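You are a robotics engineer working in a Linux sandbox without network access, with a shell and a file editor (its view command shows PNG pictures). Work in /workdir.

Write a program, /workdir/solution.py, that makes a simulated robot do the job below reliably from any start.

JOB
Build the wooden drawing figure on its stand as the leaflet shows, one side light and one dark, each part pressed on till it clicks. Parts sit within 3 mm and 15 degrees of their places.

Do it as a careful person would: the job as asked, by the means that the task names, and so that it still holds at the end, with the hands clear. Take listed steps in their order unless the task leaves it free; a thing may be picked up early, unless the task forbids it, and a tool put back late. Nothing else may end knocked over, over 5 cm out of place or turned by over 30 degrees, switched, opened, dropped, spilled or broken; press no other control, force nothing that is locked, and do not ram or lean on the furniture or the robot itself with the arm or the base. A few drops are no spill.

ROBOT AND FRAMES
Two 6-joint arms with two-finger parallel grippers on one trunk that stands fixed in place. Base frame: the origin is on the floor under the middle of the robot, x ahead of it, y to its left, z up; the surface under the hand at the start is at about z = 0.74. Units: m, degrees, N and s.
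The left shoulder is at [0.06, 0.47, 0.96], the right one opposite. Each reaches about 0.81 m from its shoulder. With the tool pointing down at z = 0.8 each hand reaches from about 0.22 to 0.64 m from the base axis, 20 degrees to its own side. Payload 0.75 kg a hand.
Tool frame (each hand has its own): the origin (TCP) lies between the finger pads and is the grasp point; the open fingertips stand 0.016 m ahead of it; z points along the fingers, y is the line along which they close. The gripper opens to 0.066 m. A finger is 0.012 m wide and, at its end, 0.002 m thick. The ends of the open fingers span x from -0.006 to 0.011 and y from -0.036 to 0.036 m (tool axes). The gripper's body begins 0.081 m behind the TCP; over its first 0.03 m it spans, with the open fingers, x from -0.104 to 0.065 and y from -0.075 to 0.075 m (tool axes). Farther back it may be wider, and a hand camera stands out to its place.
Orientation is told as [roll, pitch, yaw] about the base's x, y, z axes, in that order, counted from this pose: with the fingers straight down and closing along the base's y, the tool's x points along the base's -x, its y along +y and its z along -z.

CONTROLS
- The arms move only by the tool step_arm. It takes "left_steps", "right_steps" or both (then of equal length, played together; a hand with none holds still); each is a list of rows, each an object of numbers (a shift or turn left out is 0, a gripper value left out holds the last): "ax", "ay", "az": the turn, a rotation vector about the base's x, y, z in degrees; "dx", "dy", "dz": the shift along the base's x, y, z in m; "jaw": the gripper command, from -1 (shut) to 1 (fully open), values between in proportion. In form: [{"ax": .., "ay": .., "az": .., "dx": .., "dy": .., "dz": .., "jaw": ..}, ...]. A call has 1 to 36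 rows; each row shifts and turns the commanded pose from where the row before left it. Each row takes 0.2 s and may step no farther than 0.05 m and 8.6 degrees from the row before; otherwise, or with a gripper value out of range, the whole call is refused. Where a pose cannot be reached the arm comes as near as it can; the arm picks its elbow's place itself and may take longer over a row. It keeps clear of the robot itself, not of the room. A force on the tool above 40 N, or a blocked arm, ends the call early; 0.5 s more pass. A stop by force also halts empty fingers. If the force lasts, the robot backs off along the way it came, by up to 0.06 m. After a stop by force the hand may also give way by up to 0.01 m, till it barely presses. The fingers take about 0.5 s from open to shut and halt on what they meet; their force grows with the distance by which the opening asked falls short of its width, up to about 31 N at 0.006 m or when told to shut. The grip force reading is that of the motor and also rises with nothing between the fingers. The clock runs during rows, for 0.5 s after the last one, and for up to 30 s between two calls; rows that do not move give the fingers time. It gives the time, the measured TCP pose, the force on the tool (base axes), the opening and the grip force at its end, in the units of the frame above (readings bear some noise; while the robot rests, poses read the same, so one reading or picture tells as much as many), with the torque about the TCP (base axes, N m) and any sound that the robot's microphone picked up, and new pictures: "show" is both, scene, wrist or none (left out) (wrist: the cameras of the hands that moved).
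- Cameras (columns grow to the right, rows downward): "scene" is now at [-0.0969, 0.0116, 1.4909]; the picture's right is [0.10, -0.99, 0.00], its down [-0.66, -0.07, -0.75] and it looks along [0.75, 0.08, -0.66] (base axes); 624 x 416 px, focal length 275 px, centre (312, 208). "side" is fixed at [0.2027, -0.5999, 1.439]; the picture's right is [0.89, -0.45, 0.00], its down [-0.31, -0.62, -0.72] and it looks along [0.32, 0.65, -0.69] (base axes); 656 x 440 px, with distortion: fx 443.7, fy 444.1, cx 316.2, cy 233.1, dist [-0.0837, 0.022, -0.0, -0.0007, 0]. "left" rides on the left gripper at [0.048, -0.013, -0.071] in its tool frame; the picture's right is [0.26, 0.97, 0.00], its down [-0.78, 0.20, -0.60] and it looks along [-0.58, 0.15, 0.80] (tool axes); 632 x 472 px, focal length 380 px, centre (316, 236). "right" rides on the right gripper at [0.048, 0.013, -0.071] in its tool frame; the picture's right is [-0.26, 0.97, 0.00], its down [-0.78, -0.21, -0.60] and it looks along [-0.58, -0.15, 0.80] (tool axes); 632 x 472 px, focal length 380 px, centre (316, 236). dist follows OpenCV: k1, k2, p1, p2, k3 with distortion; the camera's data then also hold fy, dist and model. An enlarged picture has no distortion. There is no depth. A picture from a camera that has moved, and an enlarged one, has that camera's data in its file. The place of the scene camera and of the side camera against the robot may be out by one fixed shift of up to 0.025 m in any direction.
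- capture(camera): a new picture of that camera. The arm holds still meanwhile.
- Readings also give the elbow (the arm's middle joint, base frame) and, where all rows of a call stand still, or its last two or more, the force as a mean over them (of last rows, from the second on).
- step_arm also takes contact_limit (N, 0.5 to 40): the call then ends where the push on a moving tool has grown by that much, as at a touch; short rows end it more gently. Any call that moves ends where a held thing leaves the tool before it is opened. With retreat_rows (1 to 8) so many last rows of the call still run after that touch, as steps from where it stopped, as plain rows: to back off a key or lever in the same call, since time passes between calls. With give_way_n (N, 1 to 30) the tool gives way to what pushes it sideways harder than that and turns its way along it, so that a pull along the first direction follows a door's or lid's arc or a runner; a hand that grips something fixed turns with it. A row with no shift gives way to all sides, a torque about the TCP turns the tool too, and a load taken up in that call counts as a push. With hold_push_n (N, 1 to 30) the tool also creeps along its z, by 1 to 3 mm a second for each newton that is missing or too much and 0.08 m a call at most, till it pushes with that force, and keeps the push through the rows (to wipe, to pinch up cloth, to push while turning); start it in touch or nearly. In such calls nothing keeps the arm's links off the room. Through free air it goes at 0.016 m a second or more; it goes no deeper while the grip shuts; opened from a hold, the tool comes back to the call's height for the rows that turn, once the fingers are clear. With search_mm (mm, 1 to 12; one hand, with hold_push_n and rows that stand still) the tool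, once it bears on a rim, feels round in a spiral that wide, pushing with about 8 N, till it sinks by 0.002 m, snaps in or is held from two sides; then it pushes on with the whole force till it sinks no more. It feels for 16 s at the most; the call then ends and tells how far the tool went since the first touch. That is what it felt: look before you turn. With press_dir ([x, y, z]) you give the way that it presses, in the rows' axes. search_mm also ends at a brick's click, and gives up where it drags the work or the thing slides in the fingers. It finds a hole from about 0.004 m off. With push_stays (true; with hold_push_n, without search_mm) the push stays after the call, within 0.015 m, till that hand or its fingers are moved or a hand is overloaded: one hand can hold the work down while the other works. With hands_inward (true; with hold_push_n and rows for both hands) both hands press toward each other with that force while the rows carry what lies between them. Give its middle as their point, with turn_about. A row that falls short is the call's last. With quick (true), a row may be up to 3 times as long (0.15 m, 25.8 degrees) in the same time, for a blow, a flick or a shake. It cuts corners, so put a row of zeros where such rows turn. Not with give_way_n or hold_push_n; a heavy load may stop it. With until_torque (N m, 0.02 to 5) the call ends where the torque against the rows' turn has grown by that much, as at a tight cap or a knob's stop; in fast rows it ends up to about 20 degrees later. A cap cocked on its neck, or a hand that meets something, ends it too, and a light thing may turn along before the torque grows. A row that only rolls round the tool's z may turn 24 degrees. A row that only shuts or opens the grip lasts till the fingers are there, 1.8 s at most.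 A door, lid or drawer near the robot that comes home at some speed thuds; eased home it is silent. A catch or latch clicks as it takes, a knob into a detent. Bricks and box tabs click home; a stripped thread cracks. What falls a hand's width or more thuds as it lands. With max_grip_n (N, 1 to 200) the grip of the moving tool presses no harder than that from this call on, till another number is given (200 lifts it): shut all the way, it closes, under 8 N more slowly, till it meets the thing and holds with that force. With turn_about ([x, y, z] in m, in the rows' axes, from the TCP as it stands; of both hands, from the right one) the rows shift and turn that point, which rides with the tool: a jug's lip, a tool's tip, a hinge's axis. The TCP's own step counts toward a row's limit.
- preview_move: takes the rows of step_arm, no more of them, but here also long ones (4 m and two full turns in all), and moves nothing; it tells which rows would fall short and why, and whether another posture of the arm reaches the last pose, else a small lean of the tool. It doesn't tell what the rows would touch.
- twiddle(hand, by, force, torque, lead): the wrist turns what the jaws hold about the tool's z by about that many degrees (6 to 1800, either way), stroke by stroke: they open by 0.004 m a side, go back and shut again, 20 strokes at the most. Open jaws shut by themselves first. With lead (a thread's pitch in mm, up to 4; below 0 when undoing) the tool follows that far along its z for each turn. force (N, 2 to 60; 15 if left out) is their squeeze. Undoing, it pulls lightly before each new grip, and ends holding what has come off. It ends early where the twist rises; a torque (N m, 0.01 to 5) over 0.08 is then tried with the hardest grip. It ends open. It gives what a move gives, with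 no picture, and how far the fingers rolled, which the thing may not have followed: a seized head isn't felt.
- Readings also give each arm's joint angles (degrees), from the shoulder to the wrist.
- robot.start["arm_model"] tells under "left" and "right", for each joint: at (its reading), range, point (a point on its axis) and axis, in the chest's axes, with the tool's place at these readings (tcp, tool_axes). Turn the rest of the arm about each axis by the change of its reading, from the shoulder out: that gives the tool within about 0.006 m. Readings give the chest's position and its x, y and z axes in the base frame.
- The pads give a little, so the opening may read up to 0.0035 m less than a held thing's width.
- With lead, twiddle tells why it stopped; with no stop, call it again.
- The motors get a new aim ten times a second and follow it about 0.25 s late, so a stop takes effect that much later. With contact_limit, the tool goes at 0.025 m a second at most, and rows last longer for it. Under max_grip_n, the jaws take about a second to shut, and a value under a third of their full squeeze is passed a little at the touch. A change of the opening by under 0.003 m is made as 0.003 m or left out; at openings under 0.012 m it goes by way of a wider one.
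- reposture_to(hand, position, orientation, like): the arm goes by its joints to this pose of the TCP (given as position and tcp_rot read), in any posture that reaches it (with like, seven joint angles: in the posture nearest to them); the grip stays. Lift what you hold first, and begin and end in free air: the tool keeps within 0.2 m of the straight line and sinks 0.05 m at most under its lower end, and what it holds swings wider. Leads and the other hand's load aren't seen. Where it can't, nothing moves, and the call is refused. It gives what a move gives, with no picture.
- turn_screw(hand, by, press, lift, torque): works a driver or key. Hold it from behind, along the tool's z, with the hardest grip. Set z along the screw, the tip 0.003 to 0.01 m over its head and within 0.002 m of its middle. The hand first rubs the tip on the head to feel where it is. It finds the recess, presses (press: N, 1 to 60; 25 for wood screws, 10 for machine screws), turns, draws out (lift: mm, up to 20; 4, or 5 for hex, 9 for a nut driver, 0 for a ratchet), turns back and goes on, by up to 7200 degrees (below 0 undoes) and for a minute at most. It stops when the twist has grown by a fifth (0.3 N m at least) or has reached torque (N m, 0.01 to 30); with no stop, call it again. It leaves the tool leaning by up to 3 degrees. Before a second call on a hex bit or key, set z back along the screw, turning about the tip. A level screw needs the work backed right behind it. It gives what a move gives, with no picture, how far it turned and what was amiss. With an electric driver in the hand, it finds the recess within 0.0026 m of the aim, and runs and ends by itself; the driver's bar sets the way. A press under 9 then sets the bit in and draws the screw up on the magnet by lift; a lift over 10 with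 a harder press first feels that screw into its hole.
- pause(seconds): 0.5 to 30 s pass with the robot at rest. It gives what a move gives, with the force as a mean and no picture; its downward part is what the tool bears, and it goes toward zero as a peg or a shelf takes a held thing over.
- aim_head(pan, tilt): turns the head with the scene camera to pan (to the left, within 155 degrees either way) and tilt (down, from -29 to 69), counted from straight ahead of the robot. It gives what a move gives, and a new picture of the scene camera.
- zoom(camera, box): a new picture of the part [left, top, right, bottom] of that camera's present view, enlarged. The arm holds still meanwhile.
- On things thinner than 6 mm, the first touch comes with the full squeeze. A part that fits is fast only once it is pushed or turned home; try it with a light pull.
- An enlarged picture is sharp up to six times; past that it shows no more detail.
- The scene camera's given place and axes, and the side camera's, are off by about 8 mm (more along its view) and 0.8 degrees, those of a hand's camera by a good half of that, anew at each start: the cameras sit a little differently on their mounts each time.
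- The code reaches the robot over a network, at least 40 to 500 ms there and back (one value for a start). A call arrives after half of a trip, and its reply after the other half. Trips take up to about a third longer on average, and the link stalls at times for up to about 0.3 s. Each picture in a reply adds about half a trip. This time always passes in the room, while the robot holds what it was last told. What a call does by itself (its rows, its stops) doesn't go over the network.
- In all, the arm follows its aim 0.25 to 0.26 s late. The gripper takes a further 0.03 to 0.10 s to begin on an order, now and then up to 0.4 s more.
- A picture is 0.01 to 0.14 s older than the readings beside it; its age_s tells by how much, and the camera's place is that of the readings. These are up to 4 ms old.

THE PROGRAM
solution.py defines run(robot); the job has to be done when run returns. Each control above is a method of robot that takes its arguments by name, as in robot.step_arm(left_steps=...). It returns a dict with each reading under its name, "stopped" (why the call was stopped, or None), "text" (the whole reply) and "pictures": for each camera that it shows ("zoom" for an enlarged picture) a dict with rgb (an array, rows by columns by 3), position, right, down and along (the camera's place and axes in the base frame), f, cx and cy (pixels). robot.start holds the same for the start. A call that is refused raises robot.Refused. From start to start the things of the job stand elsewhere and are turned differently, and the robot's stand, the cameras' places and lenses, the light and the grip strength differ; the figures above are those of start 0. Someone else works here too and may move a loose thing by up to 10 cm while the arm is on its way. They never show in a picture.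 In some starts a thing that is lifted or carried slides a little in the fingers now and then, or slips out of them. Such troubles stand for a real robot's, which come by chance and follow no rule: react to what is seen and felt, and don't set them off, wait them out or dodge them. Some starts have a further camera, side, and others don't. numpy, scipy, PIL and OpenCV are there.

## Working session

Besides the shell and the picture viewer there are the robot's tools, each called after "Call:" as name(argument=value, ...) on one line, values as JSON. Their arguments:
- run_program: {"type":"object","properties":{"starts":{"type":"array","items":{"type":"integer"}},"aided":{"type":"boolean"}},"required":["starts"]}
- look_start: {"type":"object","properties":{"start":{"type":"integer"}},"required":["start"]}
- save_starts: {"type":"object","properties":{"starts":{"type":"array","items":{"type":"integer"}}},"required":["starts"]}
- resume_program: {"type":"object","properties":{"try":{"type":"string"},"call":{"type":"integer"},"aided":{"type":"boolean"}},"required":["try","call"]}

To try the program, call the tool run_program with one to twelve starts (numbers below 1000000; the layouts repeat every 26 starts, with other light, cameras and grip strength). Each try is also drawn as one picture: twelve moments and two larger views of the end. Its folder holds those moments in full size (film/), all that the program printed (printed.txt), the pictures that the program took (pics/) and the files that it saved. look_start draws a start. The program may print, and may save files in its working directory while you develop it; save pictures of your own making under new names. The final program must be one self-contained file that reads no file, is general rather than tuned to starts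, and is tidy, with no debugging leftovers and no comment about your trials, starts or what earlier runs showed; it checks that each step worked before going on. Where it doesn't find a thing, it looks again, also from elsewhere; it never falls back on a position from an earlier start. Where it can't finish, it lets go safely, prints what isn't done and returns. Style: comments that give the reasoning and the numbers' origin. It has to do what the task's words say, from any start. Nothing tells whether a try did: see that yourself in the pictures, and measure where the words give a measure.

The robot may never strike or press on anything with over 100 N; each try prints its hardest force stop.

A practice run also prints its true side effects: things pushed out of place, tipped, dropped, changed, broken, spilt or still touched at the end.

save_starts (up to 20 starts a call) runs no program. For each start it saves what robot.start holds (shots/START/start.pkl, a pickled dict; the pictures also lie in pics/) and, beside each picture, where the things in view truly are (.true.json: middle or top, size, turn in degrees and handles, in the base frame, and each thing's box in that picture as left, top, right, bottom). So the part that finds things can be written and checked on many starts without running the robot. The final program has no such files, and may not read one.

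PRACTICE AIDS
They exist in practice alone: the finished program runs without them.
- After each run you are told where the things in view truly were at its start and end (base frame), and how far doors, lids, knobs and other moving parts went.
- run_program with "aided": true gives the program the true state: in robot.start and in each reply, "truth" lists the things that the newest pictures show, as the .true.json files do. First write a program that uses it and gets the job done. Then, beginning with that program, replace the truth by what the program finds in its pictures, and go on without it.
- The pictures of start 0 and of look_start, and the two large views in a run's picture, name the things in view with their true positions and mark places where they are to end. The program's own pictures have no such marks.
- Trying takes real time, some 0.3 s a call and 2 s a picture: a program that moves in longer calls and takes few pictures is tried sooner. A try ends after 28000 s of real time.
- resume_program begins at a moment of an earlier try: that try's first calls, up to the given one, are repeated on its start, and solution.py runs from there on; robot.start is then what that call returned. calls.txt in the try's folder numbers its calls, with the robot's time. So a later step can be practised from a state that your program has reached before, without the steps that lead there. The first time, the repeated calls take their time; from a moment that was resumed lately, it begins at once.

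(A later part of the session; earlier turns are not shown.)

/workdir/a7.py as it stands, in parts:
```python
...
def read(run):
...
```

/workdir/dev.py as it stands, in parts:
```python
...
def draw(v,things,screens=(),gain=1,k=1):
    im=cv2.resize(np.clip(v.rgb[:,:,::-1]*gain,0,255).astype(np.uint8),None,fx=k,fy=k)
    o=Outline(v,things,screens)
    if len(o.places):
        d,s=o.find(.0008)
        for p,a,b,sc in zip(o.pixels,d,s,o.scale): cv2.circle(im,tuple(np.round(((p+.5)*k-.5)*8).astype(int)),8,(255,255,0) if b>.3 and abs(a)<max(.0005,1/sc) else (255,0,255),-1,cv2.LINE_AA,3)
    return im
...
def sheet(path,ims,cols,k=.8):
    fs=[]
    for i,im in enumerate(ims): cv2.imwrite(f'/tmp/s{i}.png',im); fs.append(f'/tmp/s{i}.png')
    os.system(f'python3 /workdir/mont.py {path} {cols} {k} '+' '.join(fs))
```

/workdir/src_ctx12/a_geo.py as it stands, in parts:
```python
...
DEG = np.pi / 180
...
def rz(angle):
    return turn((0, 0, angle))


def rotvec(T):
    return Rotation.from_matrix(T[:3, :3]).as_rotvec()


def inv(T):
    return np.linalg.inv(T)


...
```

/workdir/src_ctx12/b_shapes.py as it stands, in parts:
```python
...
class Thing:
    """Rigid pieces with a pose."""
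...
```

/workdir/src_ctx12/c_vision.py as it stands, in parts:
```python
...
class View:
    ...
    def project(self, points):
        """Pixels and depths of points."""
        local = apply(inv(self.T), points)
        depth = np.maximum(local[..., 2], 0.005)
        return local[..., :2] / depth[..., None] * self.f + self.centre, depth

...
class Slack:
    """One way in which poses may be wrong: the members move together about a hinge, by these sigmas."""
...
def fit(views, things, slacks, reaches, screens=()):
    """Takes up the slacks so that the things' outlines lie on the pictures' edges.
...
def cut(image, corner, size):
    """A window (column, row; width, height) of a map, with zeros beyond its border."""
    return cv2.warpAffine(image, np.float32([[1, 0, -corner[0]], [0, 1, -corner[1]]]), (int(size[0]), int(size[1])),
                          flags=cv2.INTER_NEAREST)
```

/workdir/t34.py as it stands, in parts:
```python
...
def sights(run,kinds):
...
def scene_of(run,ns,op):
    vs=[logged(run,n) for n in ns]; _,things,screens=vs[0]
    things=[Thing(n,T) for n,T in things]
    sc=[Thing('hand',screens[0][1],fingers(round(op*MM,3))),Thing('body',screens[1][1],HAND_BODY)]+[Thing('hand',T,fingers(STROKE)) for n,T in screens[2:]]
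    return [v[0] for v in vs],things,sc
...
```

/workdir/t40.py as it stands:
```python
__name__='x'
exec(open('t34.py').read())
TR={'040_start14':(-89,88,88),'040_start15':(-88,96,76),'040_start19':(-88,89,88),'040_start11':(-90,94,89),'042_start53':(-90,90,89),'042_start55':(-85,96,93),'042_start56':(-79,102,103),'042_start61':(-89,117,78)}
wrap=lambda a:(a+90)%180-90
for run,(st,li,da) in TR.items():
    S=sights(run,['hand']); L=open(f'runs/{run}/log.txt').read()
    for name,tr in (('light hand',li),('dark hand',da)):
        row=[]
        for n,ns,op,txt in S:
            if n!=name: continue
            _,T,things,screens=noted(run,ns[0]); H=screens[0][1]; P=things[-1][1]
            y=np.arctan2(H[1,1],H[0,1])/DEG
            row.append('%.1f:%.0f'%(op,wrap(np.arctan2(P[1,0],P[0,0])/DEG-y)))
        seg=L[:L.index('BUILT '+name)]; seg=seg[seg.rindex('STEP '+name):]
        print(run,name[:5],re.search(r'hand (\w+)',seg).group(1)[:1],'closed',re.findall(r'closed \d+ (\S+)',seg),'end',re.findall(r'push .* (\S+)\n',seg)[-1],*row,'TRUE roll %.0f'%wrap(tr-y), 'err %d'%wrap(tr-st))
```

```bash
cd /workdir && cat src/f_plan.py
```

```text
# ---------------------------------------------------------------------------
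# Choosing grips and ways
# ---------------------------------------------------------------------------

# Where each kind can be held: a point between the pads (mm); the bearings about its axis from which the
# hand may come (0: from +y, closing across x); how poor a hold that is for pressing it on; by how many
# degrees the fingers may close askew; how far their tips reach past the point (mm); whether they
# close along its axis instead; and by how many degrees the hand may lean from square to that axis, over the pin.
LEANS = (-53, -46, -40, -28, -15, 0, 10, 20, 28, 34, 40, 46, 53, 60, 75, 90)
Hold = collections.namedtuple("Hold", "point bearings cost play overlap endwise leans", defaults=(13, 9, False, LEANS))
# Wood slips on the pads at about 17 degrees. An oval that is held across its width flips unless it is met squarely.
TOUCHY = 4.5
HOLDS = {
    # A foot is pressed on with a short grip, which keeps the tips above its sole.
    "foot": [Hold((0, -10, 8.5), (90, 270), np.inf, 5), Hold((0, -12, 8.5), (0, 180), np.inf),
             Hold((0, -12, 8.5), (0, 180), 0, overlap=4.5), Hold((0, -14, 7), (90, 270), np.inf, endwise=True)],
    "shin": [Hold((0, 0, 30), (0,), 0), Hold((0, 0, 42), (0,), 1), Hold((0, 0, 20), (0,), 0.5)],
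    "thigh": [Hold((0, 0, 32), (0,), 0), Hold((0, 0, 46), (0,), 1), Hold((0, 0, 22), (0,), 0.5)],
    "upper arm": [Hold((0, 0, 26), (0,), 0), Hold((0, 0, 36), (0,), 0.7)],
    "forearm": [Hold((0, 0, 21), (0,), 0), Hold((0, 0, 28), (0,), 0.7)],
    # Held across its width, a hand rolls out of the fingers. So it is taken by two of its ball's twelve
    # facets, with the fingers' edge halfway between the ball's girth and the palm.
    "hand": [Hold((0, 0, 22), (90,), 0), *(Hold((0, 0, z), (15, -15), 0, overlap=5, leans=leans) for z, leans in
                                           ((1.5, (-40, -28, -15, 0, 10)), (0, (20, 28)), (-2.5, (34, 40))))],
    "head": [Hold((0, 0, 29), (0,), 0)],
    "hips": [Hold((0, 0, 9), (0,), 0, TOUCHY, 13), Hold((0, 0, 13), (90,), 0),
             Hold((-13, 0, 16), (0,), np.inf, endwise=True), Hold((13, 0, 16), (0,), np.inf, endwise=True)],
    # The chest's flanks taper by 14 degrees, which leaves little friction for pressing.
    "chest": [Hold((0, 0, 28), (0, 180), 10, TOUCHY, 13), Hold((0, 0, 22), (0, 180), 10.5, TOUCHY),
              Hold((0, 0, 50), (90, 270), 1), *(Hold(ball, (), np.inf, overlap=6) for ball in ((0, 0, 7), (-39, 0, 52), (39, 0, 52)))],
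    "stand": [Hold((0, 0, 120), range(0, 360, 15), 0, 5), Hold((0, 0, 140), range(0, 360, 15), 1, 5)],
}
# The ways in which the fingers may meet a part askew: the share of its lean that they ignore, and a yaw (degrees).
TWISTS = [(0, 0), (0.5, 0), (1, 0), (0, 4), (0, -4), (1, 12), (1, -12)]
# The fingers come down this much wider than the part.
CLEARANCE = 13 * MM
# The middle of what the fingertips hold, in the tool's frame.
PINCH = shift(PADS * MM, 0, 8 * MM)

# What one more carry costs, against the costs of grips and postures; and the cost of what leads nowhere.
CARRY, HOPELESS = 6, 45

Grips = collections.namedtuple("Grips", "poses widths overlaps costs plays rough firm")
# One carry: the part's pose before and after it, the tool's pose on the part, the part's width there,
# and how the fingers meet it (one of the twists).
Step = collections.namedtuple("Step", "cost arm start goal grip width twist firm rough final")


@functools.cache
def skin(name, spacing):
    """Points all over a thing's surface."""
    out = []
    for piece in SHAPES[name]:
        axes = [np.linspace(low, high, int((high - low) / spacing) + 2) for low, high in zip(piece.points.min(0), piece.points.max(0))]
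        grid = np.stack(np.meshgrid(*axes), -1).reshape(-1, 3)
        heights = grid @ piece.planes[:, :3].T + piece.planes[:, 3]
        shell = np.abs(heights.max(1)) < 0.6 * spacing
        out.append((grid - piece.planes[heights.argmax(1), :3] * heights.max(1, keepdims=True))[shell])
    return np.vstack(out)


def flanks(points):
    """How far to either side (+y, -y) the fingers have to be open for points in the tool's frame."""
    z, half, inner = np.array(FINGER)[[4, 2, 0]].T * MM
    x, y, along = points[(points[:, 2] < z[-1]) & (np.abs(points[:, 0] - PADS * MM) < np.interp(points[:, 2], z, half))].T
    return [(side * y - np.interp(along, z, inner)).max(initial=-STROKE) for side in (1, -1)]


def grip_on(name, at, lean, flip, overlap):
    """The tool's pose on a part, the part's width there and the overlap, or None if the hand doesn't fit.

    In the frame at, the fingers close along x and come from +y, leaning toward +z. Flip turns the hand over.
    """
    along = -np.array([0, np.cos(lean * DEG), np.sin(lean * DEG)])
    T = at @ frame(along, np.cross((-1 if flip else 1, 0, 0), along)) @ shift(-PADS * MM, 0, overlap - FINGER[0][0] * MM)
    local = apply(inv(T), skin(name, 2 * MM))
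    left, right = flanks(local)
    if left + right < STROKE - 3 * MM and min(piece.outside(local[::5]).min() for piece in HAND_BODY) > 10 * MM:
        return T @ shift(0, (left - right) / 2, 0), left + right, overlap
    return None


@functools.cache
def grips_on(name):
    """The grips that hold a part squarely, with their costs for pressing it on."""
    out = []
    for hold in HOLDS[kind_of(name)]:
        for bearing, lean, flip in itertools.product(hold.bearings, hold.leans, (False, True)):
            at = shift(*np.multiply(hold.point, MM)) @ rz(bearing * DEG)
            if hold.endwise:
                at = at @ rx((90 - LYING.get(kind_of(name), 90)) * DEG) @ ry(np.pi / 2)
            # A hand that leans little leaves the joint in view; unflipped, its own camera sees the joint too.
            pressing = hold.cost + ((lean - 20) / 30) ** 2 + 0.5 * flip if lean > -20 else np.inf
            if name == "stand":
                # The hand's camera has to see the stand's base.
                pressing = hold.cost + ((lean - 70) / 30) ** 2 if lean > (70 if flip else 20) else np.inf
            if (hold.overlap >= 5 and name != "stand" or pressing < np.inf) and (grip := grip_on(name, at, lean, flip, hold.overlap * MM)):
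                out.append((*grip, pressing, hold.play, 0, hold.play != TOUCHY))
    return out


def slant(name, T, width):
    """The steepest slope (an angle) down which a squeeze could drive a part: out of the fingers, or round."""
    points = apply(inv(T @ PINCH), skin(name, 1.2 * MM))
    points = points[np.hypot(points[:, 0], points[:, 2]) < 0.03]
    moves = [(np.eye(4), 1), (shift(0, 0, 3 * MM), 3 * MM), (shift(3 * MM), 3 * MM), (shift(-3 * MM), 3 * MM)]
    moves += [(way(turned * DEG), 10 * DEG * width * 0.7) for way in (rx, rz) for turned in (10, -10)]
    widths = [sum(flanks(apply(PINCH @ move, points))) for move, _ in moves]
    return np.arctan(max((widths[0] - other) / (2 * way) for other, (_, way) in zip(widths, moves)))


def rough_grips(thing):
    """Grips from all around on a part as it lies. They only serve to fetch it from where no good one reaches.

    They cost the more, the more on the slant the pads meet the part and the farther from its middle.
    """
    out, kind = [], kind_of(thing.name)
    for point, overlap in {(hold.point, hold.overlap) for hold in HOLDS[kind] if not hold.endwise}:
        at = apply(thing.T, np.multiply(point, MM))
        for yaw, way in itertools.product(range(0, 360, 10), ((28, False), (40, False), (46, True))):
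            if grip := grip_on(thing.name, inv(thing.T) @ shift(*at) @ rz(yaw * DEG) @ rx(np.pi / 2), *way, overlap * MM):
                slope = slant(thing.name, *grip[:2])
                firm = slope < 10 * DEG and (kind not in OVAL or grip[1] < 1.6 * MM * np.max(PROFILES[kind], 0)[1])
                cost = 4 + (slope / (8 * DEG)) ** 2 + (np.linalg.norm(at - thing.centre) / 0.02) ** 2 + 8 * (kind == "hand" and not firm)
                out += [(*grip, np.inf, 0, cost, firm)] * int(cost < 30)
    return out


def twist_on(thing, share, yaw):
    """The turn (base axes) of one of the twists."""
    leaning = lean(thing)
    return rz(yaw * DEG) @ turn(leaning * share * (np.linalg.norm(leaning) < 30 * DEG and kind_of(thing.name) not in ROUND))


def twisted(T, twists):
    """Tool poses turned about their fingertips."""
    T = T @ PINCH
    T[..., :3, :3] = twists[..., :3, :3] @ T[..., :3, :3]
    return T @ inv(PINCH)


def opening_for(widths, twists):
    return np.minimum(widths + CLEARANCE + 20 * MM * np.abs(twists[..., 0, 1]), STROKE)


BODY_POINTS = np.vstack([piece.points for piece in HAND_BODY])


def on_robot(arm, T):
    """Whether the hand is where the robot won't let it go: at its own base or by the arm's column."""
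    points = np.vstack([BODY_POINTS[::2] * (1, 0, 1), np.multiply([(0, -25, 16), (0, 25, 16), (0, -75, -85), (0, 75, -85)], MM)])
    x, y, z = np.moveaxis(points @ np.swapaxes(T[..., :3, :3], -1, -2) + (T[..., None, :3, 3] - arm.shoulder), -1, 0)
    meets = ((x < 0.14) & (z < -0.118) | (x < 0.172) & (z < -0.18) | (np.hypot(x, y) < np.where(z < -0.07, 0.18, 0.13))).any(-1)
    for barred in arm.barred:
        meets |= (np.linalg.norm(T[..., :3, 3] - barred[:3, 3], axis=-1) < 0.03) & alike(T, barred, 18)
    return meets


def strain(arm, T):
    """The cost of postures: none in the middle of the joints' ranges, endless beyond them."""
    q = arm.joints(T)
    spare = np.minimum(q - RANGES[:, 0], RANGES[:, 1] - q)
    # The tool lies up to 6 degrees from where it is read; the straighter the wrist, the more the rolls turn for that.
    spare[..., 3::2] = (spare[..., 3::2] + 7 * DEG) * np.sin(q[..., 4:5]) - 7 * DEG
    cost = 3 * (np.clip(1 - spare / (np.array([10, 10, 30, 15, 20, 15]) * DEG), 0, 1) ** 2).sum(-1)
    cost = np.where((spare < 0).any(-1), np.nan, cost)
    fair = ~np.isnan(cost)
    fair[fair] = ~on_robot(arm, T[fair])
    return np.where(fair, cost, np.inf)


def lowest(T, points):
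    return (T[..., 2, :3] @ points.T).min(-1) + T[..., 2, 3]


class Obstacles:
    """What an arm has to keep clear of, as clouds of points, and the table."""

    def __init__(self, board, things, clutter):
        self.board, self.things = board, list(things)
        pins = apply(board.T, [(u * MM, v * MM, z * MM) for u, v in BOARD_PINS for z in (2, 5, 8)])
        self.fine = np.vstack([pins] + [apply(thing.T, skin(thing.name, 3 * MM)) for thing in self.things])
        self.coarse = np.vstack([pins, clutter] + [apply(thing.T, skin(thing.name, 8 * MM)) for thing in self.things])

    def tips(self, T, opening):
        """How far the fingertips are above the floor, with the board counted 3 mm wider."""
        corners = np.zeros(np.shape(opening) + (4, 3)) + [((PADS + x) * MM, 0, FINGER[0][0] * MM) for x in (-5.5, 5.5) * 2]
        corners[..., 1] = np.multiply.outer(np.add(opening, 2 * MM) / 2, (1, 1, -1, -1))
        corners = corners @ np.swapaxes(T[..., :3, :3], -1, -2) + T[..., None, :3, 3]
        return (corners[..., 2] - self.board.raised(corners) - np.where(self.board.inside(corners) > -3 * MM, FLOOR, TABLE)).min(-1)

    def backed_off(self, T, opening):
        """Poses drawn back along the fingers till the tips clear the floor, and by how much."""
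        back = np.clip((0.5 * MM - self.tips(T, opening)) / np.maximum(-T[..., 2, 2], 0.05), 0, None)
        T = T.copy()
        T[..., :3, 3] -= T[..., :3, 2] * back[..., None]
        return T, back

    def finger_room(self, T, opening):
        near = self.fine[np.abs(self.fine - T[:3, 3]).max(1) < 0.1]
        local = apply(inv(T), np.vstack([near, T[:3, 3] + 1]))
        return min(piece.outside(local).min() for piece in fingers(round(opening, 3)))

    def body_room(self, arm, T, more=()):
        """The least room around hand and forearm (and more pieces in the tool's frame) at one pose."""
        local = apply(inv(T), self.coarse)
        local = np.vstack([local[np.abs(local + (0.02, 0, 0.09)).max(1) < 0.2], np.ones(3)])
        pieces = [*HAND_BODY, *more]
        room = min(piece.outside(local).min() for piece in pieces)
        room = min(room, min(lowest(T, piece.points) for piece in pieces) - FLOOR)
        elbow, wrist, _ = arm.links(arm.joints(T, anyhow=True))
        high = self.coarse[self.coarse[:, 2] > min(wrist[2], elbow[2]) - 0.08] - wrist
        share = np.clip(high @ (elbow - wrist) / FORE ** 2, 0, 1)
        return min(room, np.linalg.norm(high - share[:, None] * (elbow - wrist), axis=1).min(initial=1) - 0.04)

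    def crowding(self, arm, poses, opening, least=6 * MM):
        """The cost of how near the hand comes to things along these poses.

        Fingertips are placed to a millimetre or two and may brush a loose part. The hand's body may be
        6 mm from where it is thought to be.
        """
        body = min(self.body_room(arm, T) for T in poses)
        if body < least:
            return np.inf
        finger = min(self.finger_room(T, opening) for T in poses)
        if finger < -2 * MM:
            return np.inf
        return (max(0, 4 * MM - finger) / (2 * MM)) ** 2 + (max(0, 20 * MM - body) / (7 * MM)) ** 2

    def reaching(self, arm, T, opening):
        """The cost of the room on the way in to a grip."""
        return self.crowding(arm, [T, T @ shift(0, 0, -0.02), hover(T, 0.04), lookout(T)], opening)

    def free_spots(self, thing, keep_off, count=3):
        """That many spots on either side where a part has most room on a flat floor, away from some points; with their costs."""
        x, y = np.meshgrid(np.arange(0.30, 0.54, 0.015), np.arange(-0.40, 0.41, 0.015))
        spots = np.column_stack([x.ravel(), y.ravel(), np.zeros(x.size)])
        spots[:, 2] = self.board.floor(spots)
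        size = np.linalg.norm(thing.points - thing.middle, axis=1).max()
        room = KDTree(self.coarse[self.coarse[:, 2] < FLOOR + 0.1, :2]).query(spots[:, :2])[0]
        room = np.minimum(room, np.abs(self.board.inside(spots)) + 0.01) - size
        costs = (np.where(room > 3 * MM, (1 - ramp(room, 0, 0.035)) ** 2 * 3, np.inf)
                 + ((spots[:, 0] - 0.41) / 0.1) ** 2 + ((np.abs(spots[:, 1]) - 0.2) / 0.12) ** 2
                 + 20 * ramp(KDTree(np.array(keep_off)[:, :2]).query(spots[:, :2])[0] - size, 0.15, 0.06))
        chosen = []
        for side in [1, -1] * count:
            best = np.where(side * spots[:, 1] > 0, costs, np.inf).argmin()
            if np.isfinite(costs[best]):
                chosen.append((spots[best], costs[best]))
            costs = np.where(np.linalg.norm(spots - spots[best], axis=1) < 0.05, np.inf, costs)
        return chosen

    def vantage(self, arm, point, ways, costs):
        """The hand's pose that shows a point best, with the camera at the end of one of these ways from it."""
        # The point is to show above the picture's middle, clear of the fingers.
        T = np.array([[frame(-way, np.cross(way, (0.6, 0.8, 0.01)), point + way) @ rz(roll * DEG) @ rx(-0.25)
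                       for roll in range(0, 360, 15)] for way in ways]) @ inv(arm.camera)
        far = np.abs(arm.joints(T, anyhow=True) - arm.q) @ (0.3, 0.3, 0.3, 0.2, 0.2, 0.2)
        around = self.coarse[np.linalg.norm(self.coarse - point, axis=1) > 0.03] - point

        def extra(index):
            way = ways[index[0]]
            aside = np.linalg.norm(around - np.clip(around @ way / (way @ way), 0, 1)[:, None] * way, axis=1).min()
            room = self.body_room(arm, T[index], fingers(STROKE))
            if room < 0.025 or on_robot(arm, shift(-0.03, 0, -0.03) @ T[index]):
                return np.inf
            return 10 * ramp(aside, 0.025, 0.005) + 5 * ramp(room, 0.06, 0.025)
        index = cheapest(strain(arm, T) + far + (costs + RANDOM.uniform(0, 0.5, len(ways)))[:, None], extra, 120)[1]
        return T[index] if index else None

    def route(self, arm, goal, wanted):
        """Joint angles that lead from the arm's posture to the goal's with the room wanted; None if none do."""
        more = list(fingers(round(arm.opening, 3)))
        if arm.load:
            held = apply(arm.grip, arm.load.points) / MM
            more.append(Piece(held[ConvexHull(held).vertices], ""))
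        ends = [arm.q, goal]
        poses = arm.tool(np.array(ends))
        rooms, spots, cornered = np.array([self.body_room(arm, T, more) for T in poses]), poses[:, :3, 3], on_robot(arm, poses)

        def clear(a, b):
            count = int(np.abs(b - a) @ (0.5, 0.5, 0.4, 0.2, 0.25, 0.12) / 0.02) + 2
            for T in arm.tool(np.linspace(a, b, count))[np.argsort(np.abs(np.arange(count) % 4 - 2), kind="stable")]:
                # Near its ends, the way needs only the room that these have.
                far = np.linalg.norm(T[:3, 3] - spots, axis=1)
                need = min(wanted, *(rooms - 2 * MM + 0.15 * np.maximum(0, far - 0.06)))
                if self.body_room(arm, T, more) < need or on_robot(arm, T) and not (cornered & (far < 0.05)).any():
                    return False
            return True

        stops = [shift(0, 0, up) @ arm.tool(q) @ shift(0, 0, -back) for q in ends for up, back in ((0.06, 0), (0.04, 0.07), (0.14, 0.04))]
        stops += [shift(x, y * arm.side, z) @ rz(-arm.side * a) @ ry(b)
                  for x, y, z, a, b in RANDOM.uniform((0.22, 0.1, 0.9, -0.3, 2.0), (0.5, 0.45, 1.2, 1.5, 3.1), (14, 5))]
        nodes = np.array(ends + [q for q in arm.joints(np.array(stops)) if not np.isnan(q).any()])
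        lengths = np.linalg.norm((nodes[:, None] - nodes) * (0.5, 0.5, 0.4, 0.15, 0.2, 0.08), axis=2) + 0.03
        checked = set()
        while True:
            before = dijkstra(lengths, indices=0, return_predecessors=True)[1]
            if before[1] < 0:
                return None
            chain = [1]
            while chain[0]:
                chain.insert(0, before[chain[0]])
            for a, b in zip(chain, chain[1:]):
                if (a, b) not in checked and not clear(nodes[a], nodes[b]):
                    lengths[a, b] = lengths[b, a] = 0
                    break
                checked.add((a, b))
            else:
                return list(nodes[chain[1:]])


def lookout(T, back=0.075):
    """A pose short of T from which the camera has T's spot in view and the fingers don't hide it."""
    return T @ shift(0.15 * back, 0, -back)


def hover(T, up=0.03, back=0.0):
    return shift(0, 0, up) @ T @ shift(0, 0, -back)


def entry(T):
    """The pose from which a part is brought to its seat: clear of the figure, even if the arm is 15 mm off."""
    return hover(T, 0.03, 0.04)


def table_poses(arm, name, places, grips, obstacles, twists=np.eye(4)):
    """The tool's poses for each place and grip, their costs, and the openings on the way there."""
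    T = twisted(places[..., None, :, :] @ grips.poses, twists)
    opening = opening_for(grips.widths, twists) + np.zeros(T.shape[:-2])
    down = -T[..., 2, 2]
    T, back = obstacles.backed_off(T, opening)
    # How far the tips still reach past the part's middle. Along a slim part, a leaning fingertip's corner counts, too.
    corner = 2 * MM if kind_of(name) in ("foot", "head") else 5 * MM
    overlap = grips.overlaps - back + corner * np.minimum(np.abs(T[..., 2, 0]) / np.maximum(down, 0.05), 1)
    cost = np.full(back.shape, np.inf)
    fair = (overlap > 1.5 * MM) & (down > 0.05) & (lowest(T, BODY_POINTS) > FLOOR + 6 * MM)
    skew = np.arcsin(np.clip(T[fair][:, 2, 1], -1, 1))
    cost[fair] = (strain(arm, T[fair]) + np.minimum(strain(arm, lookout(T[fair])), 20) + (skew / (12 * DEG)) ** 2
                  + (np.clip(5.5 * MM - overlap[fair], 0, None) / (1.2 * MM)) ** 2)
    return T, cost, opening


def cheapest(guesses, extra, limit=60):
    """Goes through options by their first costs, adding the extra cost of each, till none can be cheaper.

    Gives the best total and its index.
    """
    best = np.inf, None
    for flat in np.argsort(guesses, axis=None)[:limit]:
        index = np.unravel_index(flat, guesses.shape)
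        if guesses[index] >= best[0] - 0.2:
            break
        total = guesses[index] + extra(index)
        if total < best[0]:
            best = total, index
    return best


def seat_costs(arm, name, T, holds):
    """The first costs of pressing a part on from these tool poses, given those of the holds."""
    cost = holds + np.where(lowest(T, BODY_POINTS) < FLOOR + 6 * MM, np.inf, 0)
    fair = np.isfinite(cost)
    cost[fair] += strain(arm, T[fair]) + strain(arm, entry(T[fair]))
    if name != "stand":
        # From its own side of the figure, a hand leaves the joint in view of the head and of the other
        # hand. From the other side it would have to reach past the rod.
        side = ("light" in name) - ("dark" in name) or arm.side
        across = side * unit(T[..., :2, 2])[..., 1]
        weight = 3 if kind_of(name) in LIMBS else 1
        cost += np.where(across > 0.3, np.inf, weight * (1.5 * (1 + across) + 2 * (side != arm.side)))
    return cost


def best_seat(arm, T, costs, width, obstacles, room):
    """The least cost of pressing a part on from one of these tool poses, with that much room, and its index."""
    opening = min(width + 5 * MM, STROKE)
    return cheapest(costs, lambda index: 2 * obstacles.crowding(arm, [T[index], entry(T[index])], opening, room), 12)


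class Planner:
    """Plans how one part gets to one of its goals: at once, or by way of a spot where it is taken anew.

    The obstacles are those of now, and later those that there will be when it is taken anew.
    """

    def __init__(self, arms, thing, goals, obstacles, spent, later, rough):
        self.arms, self.thing, self.obstacles, self.later, self.spent = arms, thing, obstacles, later, spent
        self.name, self.turns = thing.name, symmetries(thing.name)
        # Of the poses that look alike, the one with y uppermost comes first, as it does among the rests.
        starts = max(thing.T @ self.turns, key=lambda T: T[2, 1]) @ self.turns
        self.grips = Grips(*map(np.array, zip(*grips_on(self.name), *(rough_grips(Thing(self.name, starts[0])) if rough else []))))
        twists = [twist for twist in TWISTS if twist[0] == 0 or twist[1] or kind_of(self.name) not in ROUND]
        self.twists, self.starts = np.repeat(twists, len(starts), 0), np.tile(starts, (len(twists), 1, 1))
        turns = np.repeat([twist_on(thing, *twist) for twist in twists], len(starts), 0)
        closing = (self.starts[:, None] @ self.grips.poses)[..., :3, 1]
        askew = np.arccos(np.clip(np.einsum("jki,jil,jkl->jk", closing, turns[:, :3, :3], closing), -1, 1)) / DEG
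        awkward = np.where(askew < self.grips.plays + 0.01, askew / 3 + 0.3 * self.twists.any(1)[:, None], np.inf) + self.grips.rough
        awkward[1:, self.grips.rough > 0] = np.inf
        self.goals = (goals[:, None] @ self.turns).reshape(-1, 4, 4)
        self.takes, self.seats = {}, {}
        for arm in arms:
            T, cost, opening = table_poses(arm, self.name, self.starts, self.grips, obstacles, turns[:, None])
            cost = cost + awkward
            for side, failed in spent[self.name]:
                # Grips like one that has failed cost more.
                cost = cost + 4 * (side == arm.name) * ramp(np.einsum("...ij,ij", T[..., :3, :3], failed[:3, :3]), 2.5, 3)
            self.takes[arm] = T, cost, opening
            T = self.goals[:, None] @ self.grips.poses
            self.seats[arm] = T, seat_costs(arm, self.name, T, self.grips.costs)
        self.seat = functools.cache(self.seat)
        self.take = functools.cache(self.take)

    def seat(self, arm, k):
        """The cost of pressing the part on with this grip, and the goal for it."""
        T, cost = self.seats[arm]
        total, index = best_seat(arm, T[:, k], cost[:, k], self.grips.widths[k], self.later, 12 * MM)
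        return total, self.goals[index] if index else None

    def take(self, arm, j, k):
        T, _, opening = self.takes[arm]
        return self.obstacles.reaching(arm, T[j, k], opening[j, k])

    def step(self, cost, arm, j, k, goal, final):
        return Step(cost, arm, self.starts[j], goal, self.grips.poses[k], self.grips.widths[k], self.twists[j],
                    self.grips.firm[k], self.grips.rough[k] > 0, final)

    def sway(self, arm, starts, ends):
        """The cost of carrying the stand between tool poses for each grip.

        If it tilts on the way, it spins round its rod. In a stretched arm, its weight reads as a blow.
        """
        if self.name != "stand":
            return 0
        starts, ends = arm.joints(starts, anyhow=True), arm.joints(ends, anyhow=True)
        tilt = np.arccos(np.clip((arm.tool((starts + ends) / 2) @ inv(self.grips.poses))[..., 2, 2], -1, 1))
        return (tilt / (8 * DEG)) ** 2 + 8 * ramp(np.minimum(starts, ends)[..., 2], 70 * DEG, 40 * DEG) ** 2

    def direct(self):
        """The best step that takes the part straight to its goal, or None."""
        steps = []
        for arm in self.arms:
            T, cost, _ = self.takes[arm]
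            least = self.seats[arm][1].min(0)

            def extra(index):
                seat = self.seat(arm, index[1])[0]
                return seat if np.isinf(seat) else seat - least[index[1]] + self.take(arm, *index)
            total, index = cheapest(cost + least + self.sway(arm, T, self.seats[arm][0][0]), extra, 150)
            if index:
                steps.append(self.step(total, arm, *index, self.seat(arm, index[1])[1], True))
        return min(steps, key=lambda step: step.cost, default=None)

    def by_way_of(self, places, costs, doubt):
        """The best step that puts the part down at one of these places, or None.

        Its cost counts the carries after it. Those after the next count by the doubt, as nothing is known of the room for them.
        """
        places = places[:, None] @ (self.turns[:1] if kind_of(self.name) in ROUND else self.turns)
        there = {arm: table_poses(arm, self.name, places, self.grips, self.obstacles) for arm in self.arms}
        # Costs by place, arm, symmetry and grip; and by arm and grip, of going on from such a hold.
        touch = np.stack([there[arm][1] for arm in self.arms], 1) + self.grips.rough
        onward = np.array([[[self.seat(arm, k)[0] if usable else np.inf for k, usable in enumerate(row)]]
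                           for arm, row in zip(self.arms, np.isfinite(touch).any((0, 2)))])
        onward = onward + np.stack([self.sway(arm, there[arm][0], self.seats[arm][0][0]) + np.zeros_like(there[arm][1])
                                    for arm in self.arms], 1)
        for _ in range(2):
            worth = costs + (touch + onward).min((1, 2, 3))
            onward = np.minimum(onward, doubt * CARRY + (touch + worth[:, None, None, None]).min((0, 2))[:, None])
        ahead = touch + onward
        # A part may be moved just to get it out of the way, while its own seat is still blocked.
        least = np.minimum(ahead.min((1, 2, 3)), HOPELESS)

        @functools.cache
        def go_on(p):
            def extra(index):
                T, _, opening = there[self.arms[index[0]]]
                return self.later.reaching(self.arms[index[0]], T[p][index[1:]], opening[p][index[1:]])
            return min(cheapest(ahead[p], extra, 8)[0], HOPELESS) - least[p]

        # A rough hold may leave the part anyhow between the fingers, so it is only put down as it lay.
        upset = np.where((places[..., 2, :3] @ self.starts[0, 2, :3] < 0.8)[..., None] & (self.grips.rough > 0), np.inf, 0)
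        steps = []
        for arm in self.arms:
            cost, (put, put_cost, opening) = self.takes[arm][1], there[arm]
            usable = np.isfinite(put_cost).any((0, 1))
            # For each grip, the cost of the best way to take the part with it, and that way.
            first, best = np.full(cost.shape[1], np.inf), np.zeros(cost.shape[1], int)
            for flat in np.argsort(np.where(usable, cost, np.inf), axis=None)[:200]:
                j, k = np.unravel_index(flat, cost.shape)
                if usable[k] and np.isfinite(cost[j, k]) and np.isinf(first[k]):
                    first[k], best[k] = cost[j, k] + self.take(arm, j, k), j
            carry = first + put_cost + upset + self.sway(arm, self.takes[arm][0][best, np.arange(len(best))], put)
            total, index = cheapest(carry + (costs + least)[:, None, None],
                                    lambda index: go_on(index[0]) + self.obstacles.reaching(arm, put[index], opening[index]), 200)
            if index:
                p, j, k = index
                steps.append(self.step(total, arm, best[k], k, places[p, j], False))
        return min(steps, key=lambda step: step.cost, default=None)
```

```bash
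cd /workdir && export OMP_NUM_THREADS=1 && cat > t41.py <<'E'
__name__='x'
exec(open('t34.py').read())
run='042_start61'; ims=[]
for name,ns,op,txt in sights(run,['hand'])[1:3]:
    views,things,sc=scene_of(run,ns,op); part=things[-1]
    for roll in (0,22):
        g=Thing(name,part.T@rz(roll*DEG)); fit(views,[g],[Slack([g],g.T,1,(3,3,3))],(2,1.5,1,.7),sc+things[:-1]); print(g.score,rotvec(inv(part.T)@g.T)/DEG)
        for v in views[1:]:
            c=v.project(g.centre)[0].astype(int)*3; im=draw(v,[g],sc+things[:-1],k=3); ims.append(cut(im,c-220,(440,440)))
sheet('v/a.png',ims,4,.8)
E
python3 t41.py
```

```text
Traceback (most recent call last):
  File "/workdir/t41.py", line 5, in <module>
    views,things,sc=scene_of(run,ns,op); part=things[-1]
                    ~~~~~~~~^^^^^^^^^^^
  File "<string>", line 14, in scene_of
IndexError: list index out of range
```

View /workdir/v/a.png

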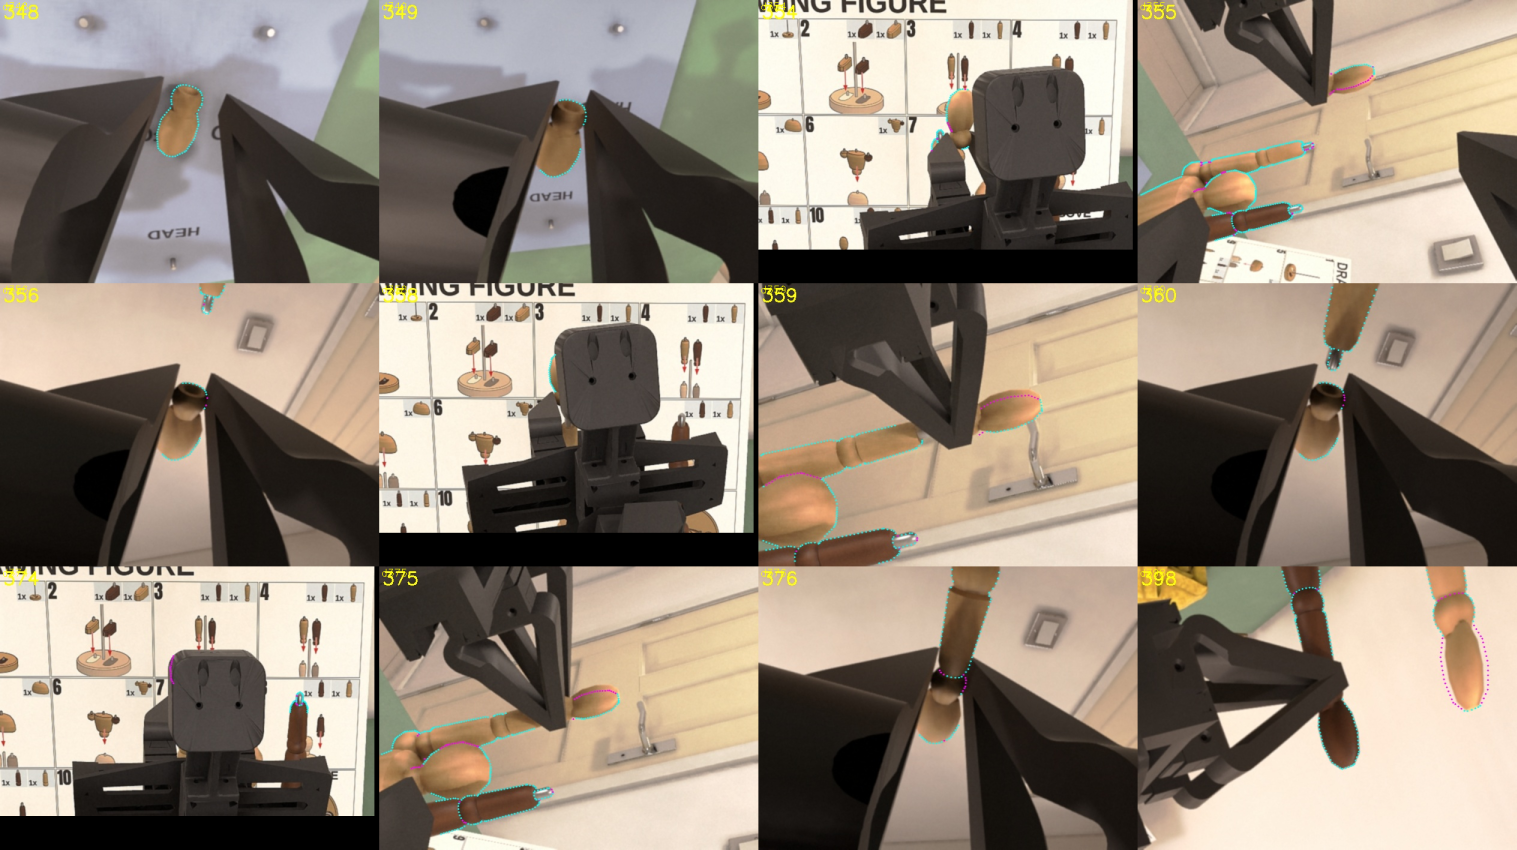

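```bash
cd /workdir && export OMP_NUM_THREADS=1 && sed -i "s|L=open(f'runs/{run}/log.txt').read().split('\\\\n'); name|L=[l for l in open(f'runs/{run}/log.txt').read().split('\\\\n') if ' roll ' not in l]; name|" t34.py && python3 t40.py | tail -8 && python3 t41.py
```

```text
040_start19 light l closed ['12.30', '11.70'] end 11.70 11.7:-19 11.7:-19 11.7:-20 11.7:-20 TRUE roll -18 err -3
040_start19 dark  r closed ['12.30', '11.40'] end 11.10 11.1:-16 11.1:-16 11.1:-17 11.1:-17 TRUE roll -15 err -4
040_start11 light l closed ['12.20', '11.50'] end 11.50 11.5:20 11.5:21 11.5:21 TRUE roll 20 err 4
040_start11 dark  r closed ['12.30', '11.80'] end 11.80 11.8:-21 11.8:-23 11.8:-23 TRUE roll -24 err -1
042_start53 light l closed ['12.70', '12.00'] end 11.90 12.0:-16 11.9:-17 11.9:-17 11.9:-17 TRUE roll -18 err 0
042_start53 dark  r closed ['12.40', '11.90'] end 11.90 11.9:-20 11.9:-20 11.9:-20 11.9:-21 TRUE roll -22 err -1
042_start55 light l closed ['12.20', '11.90'] end 11.90 11.9:12 11.9:24 11.9:25 11.9:26 TRUE roll 23 err 1
042_start55 dark  r closed ['12.50', '11.90'] end 11.90 11.9:-18 11.9:-20 11.9:-20 11.9:-20 TRUE roll -21 err -2
0.6871791360516503 [0.13 0.41 1.01]
0.6557063099682235 [ 0.11  0.58 18.11]
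0.6730917338786409 [0.2  0.16 0.81]
0.6505518146270379 [-0.48  0.61 16.63]Traceback (most recent call last):
  File "/workdir/t40.py", line 6, in <module>
    S=sights(run,['hand']); L=open(f'runs/{run}/log.txt').read()
  File "<string>", line 7, in sights
ValueError: could not convert string to float: 'measured'
```

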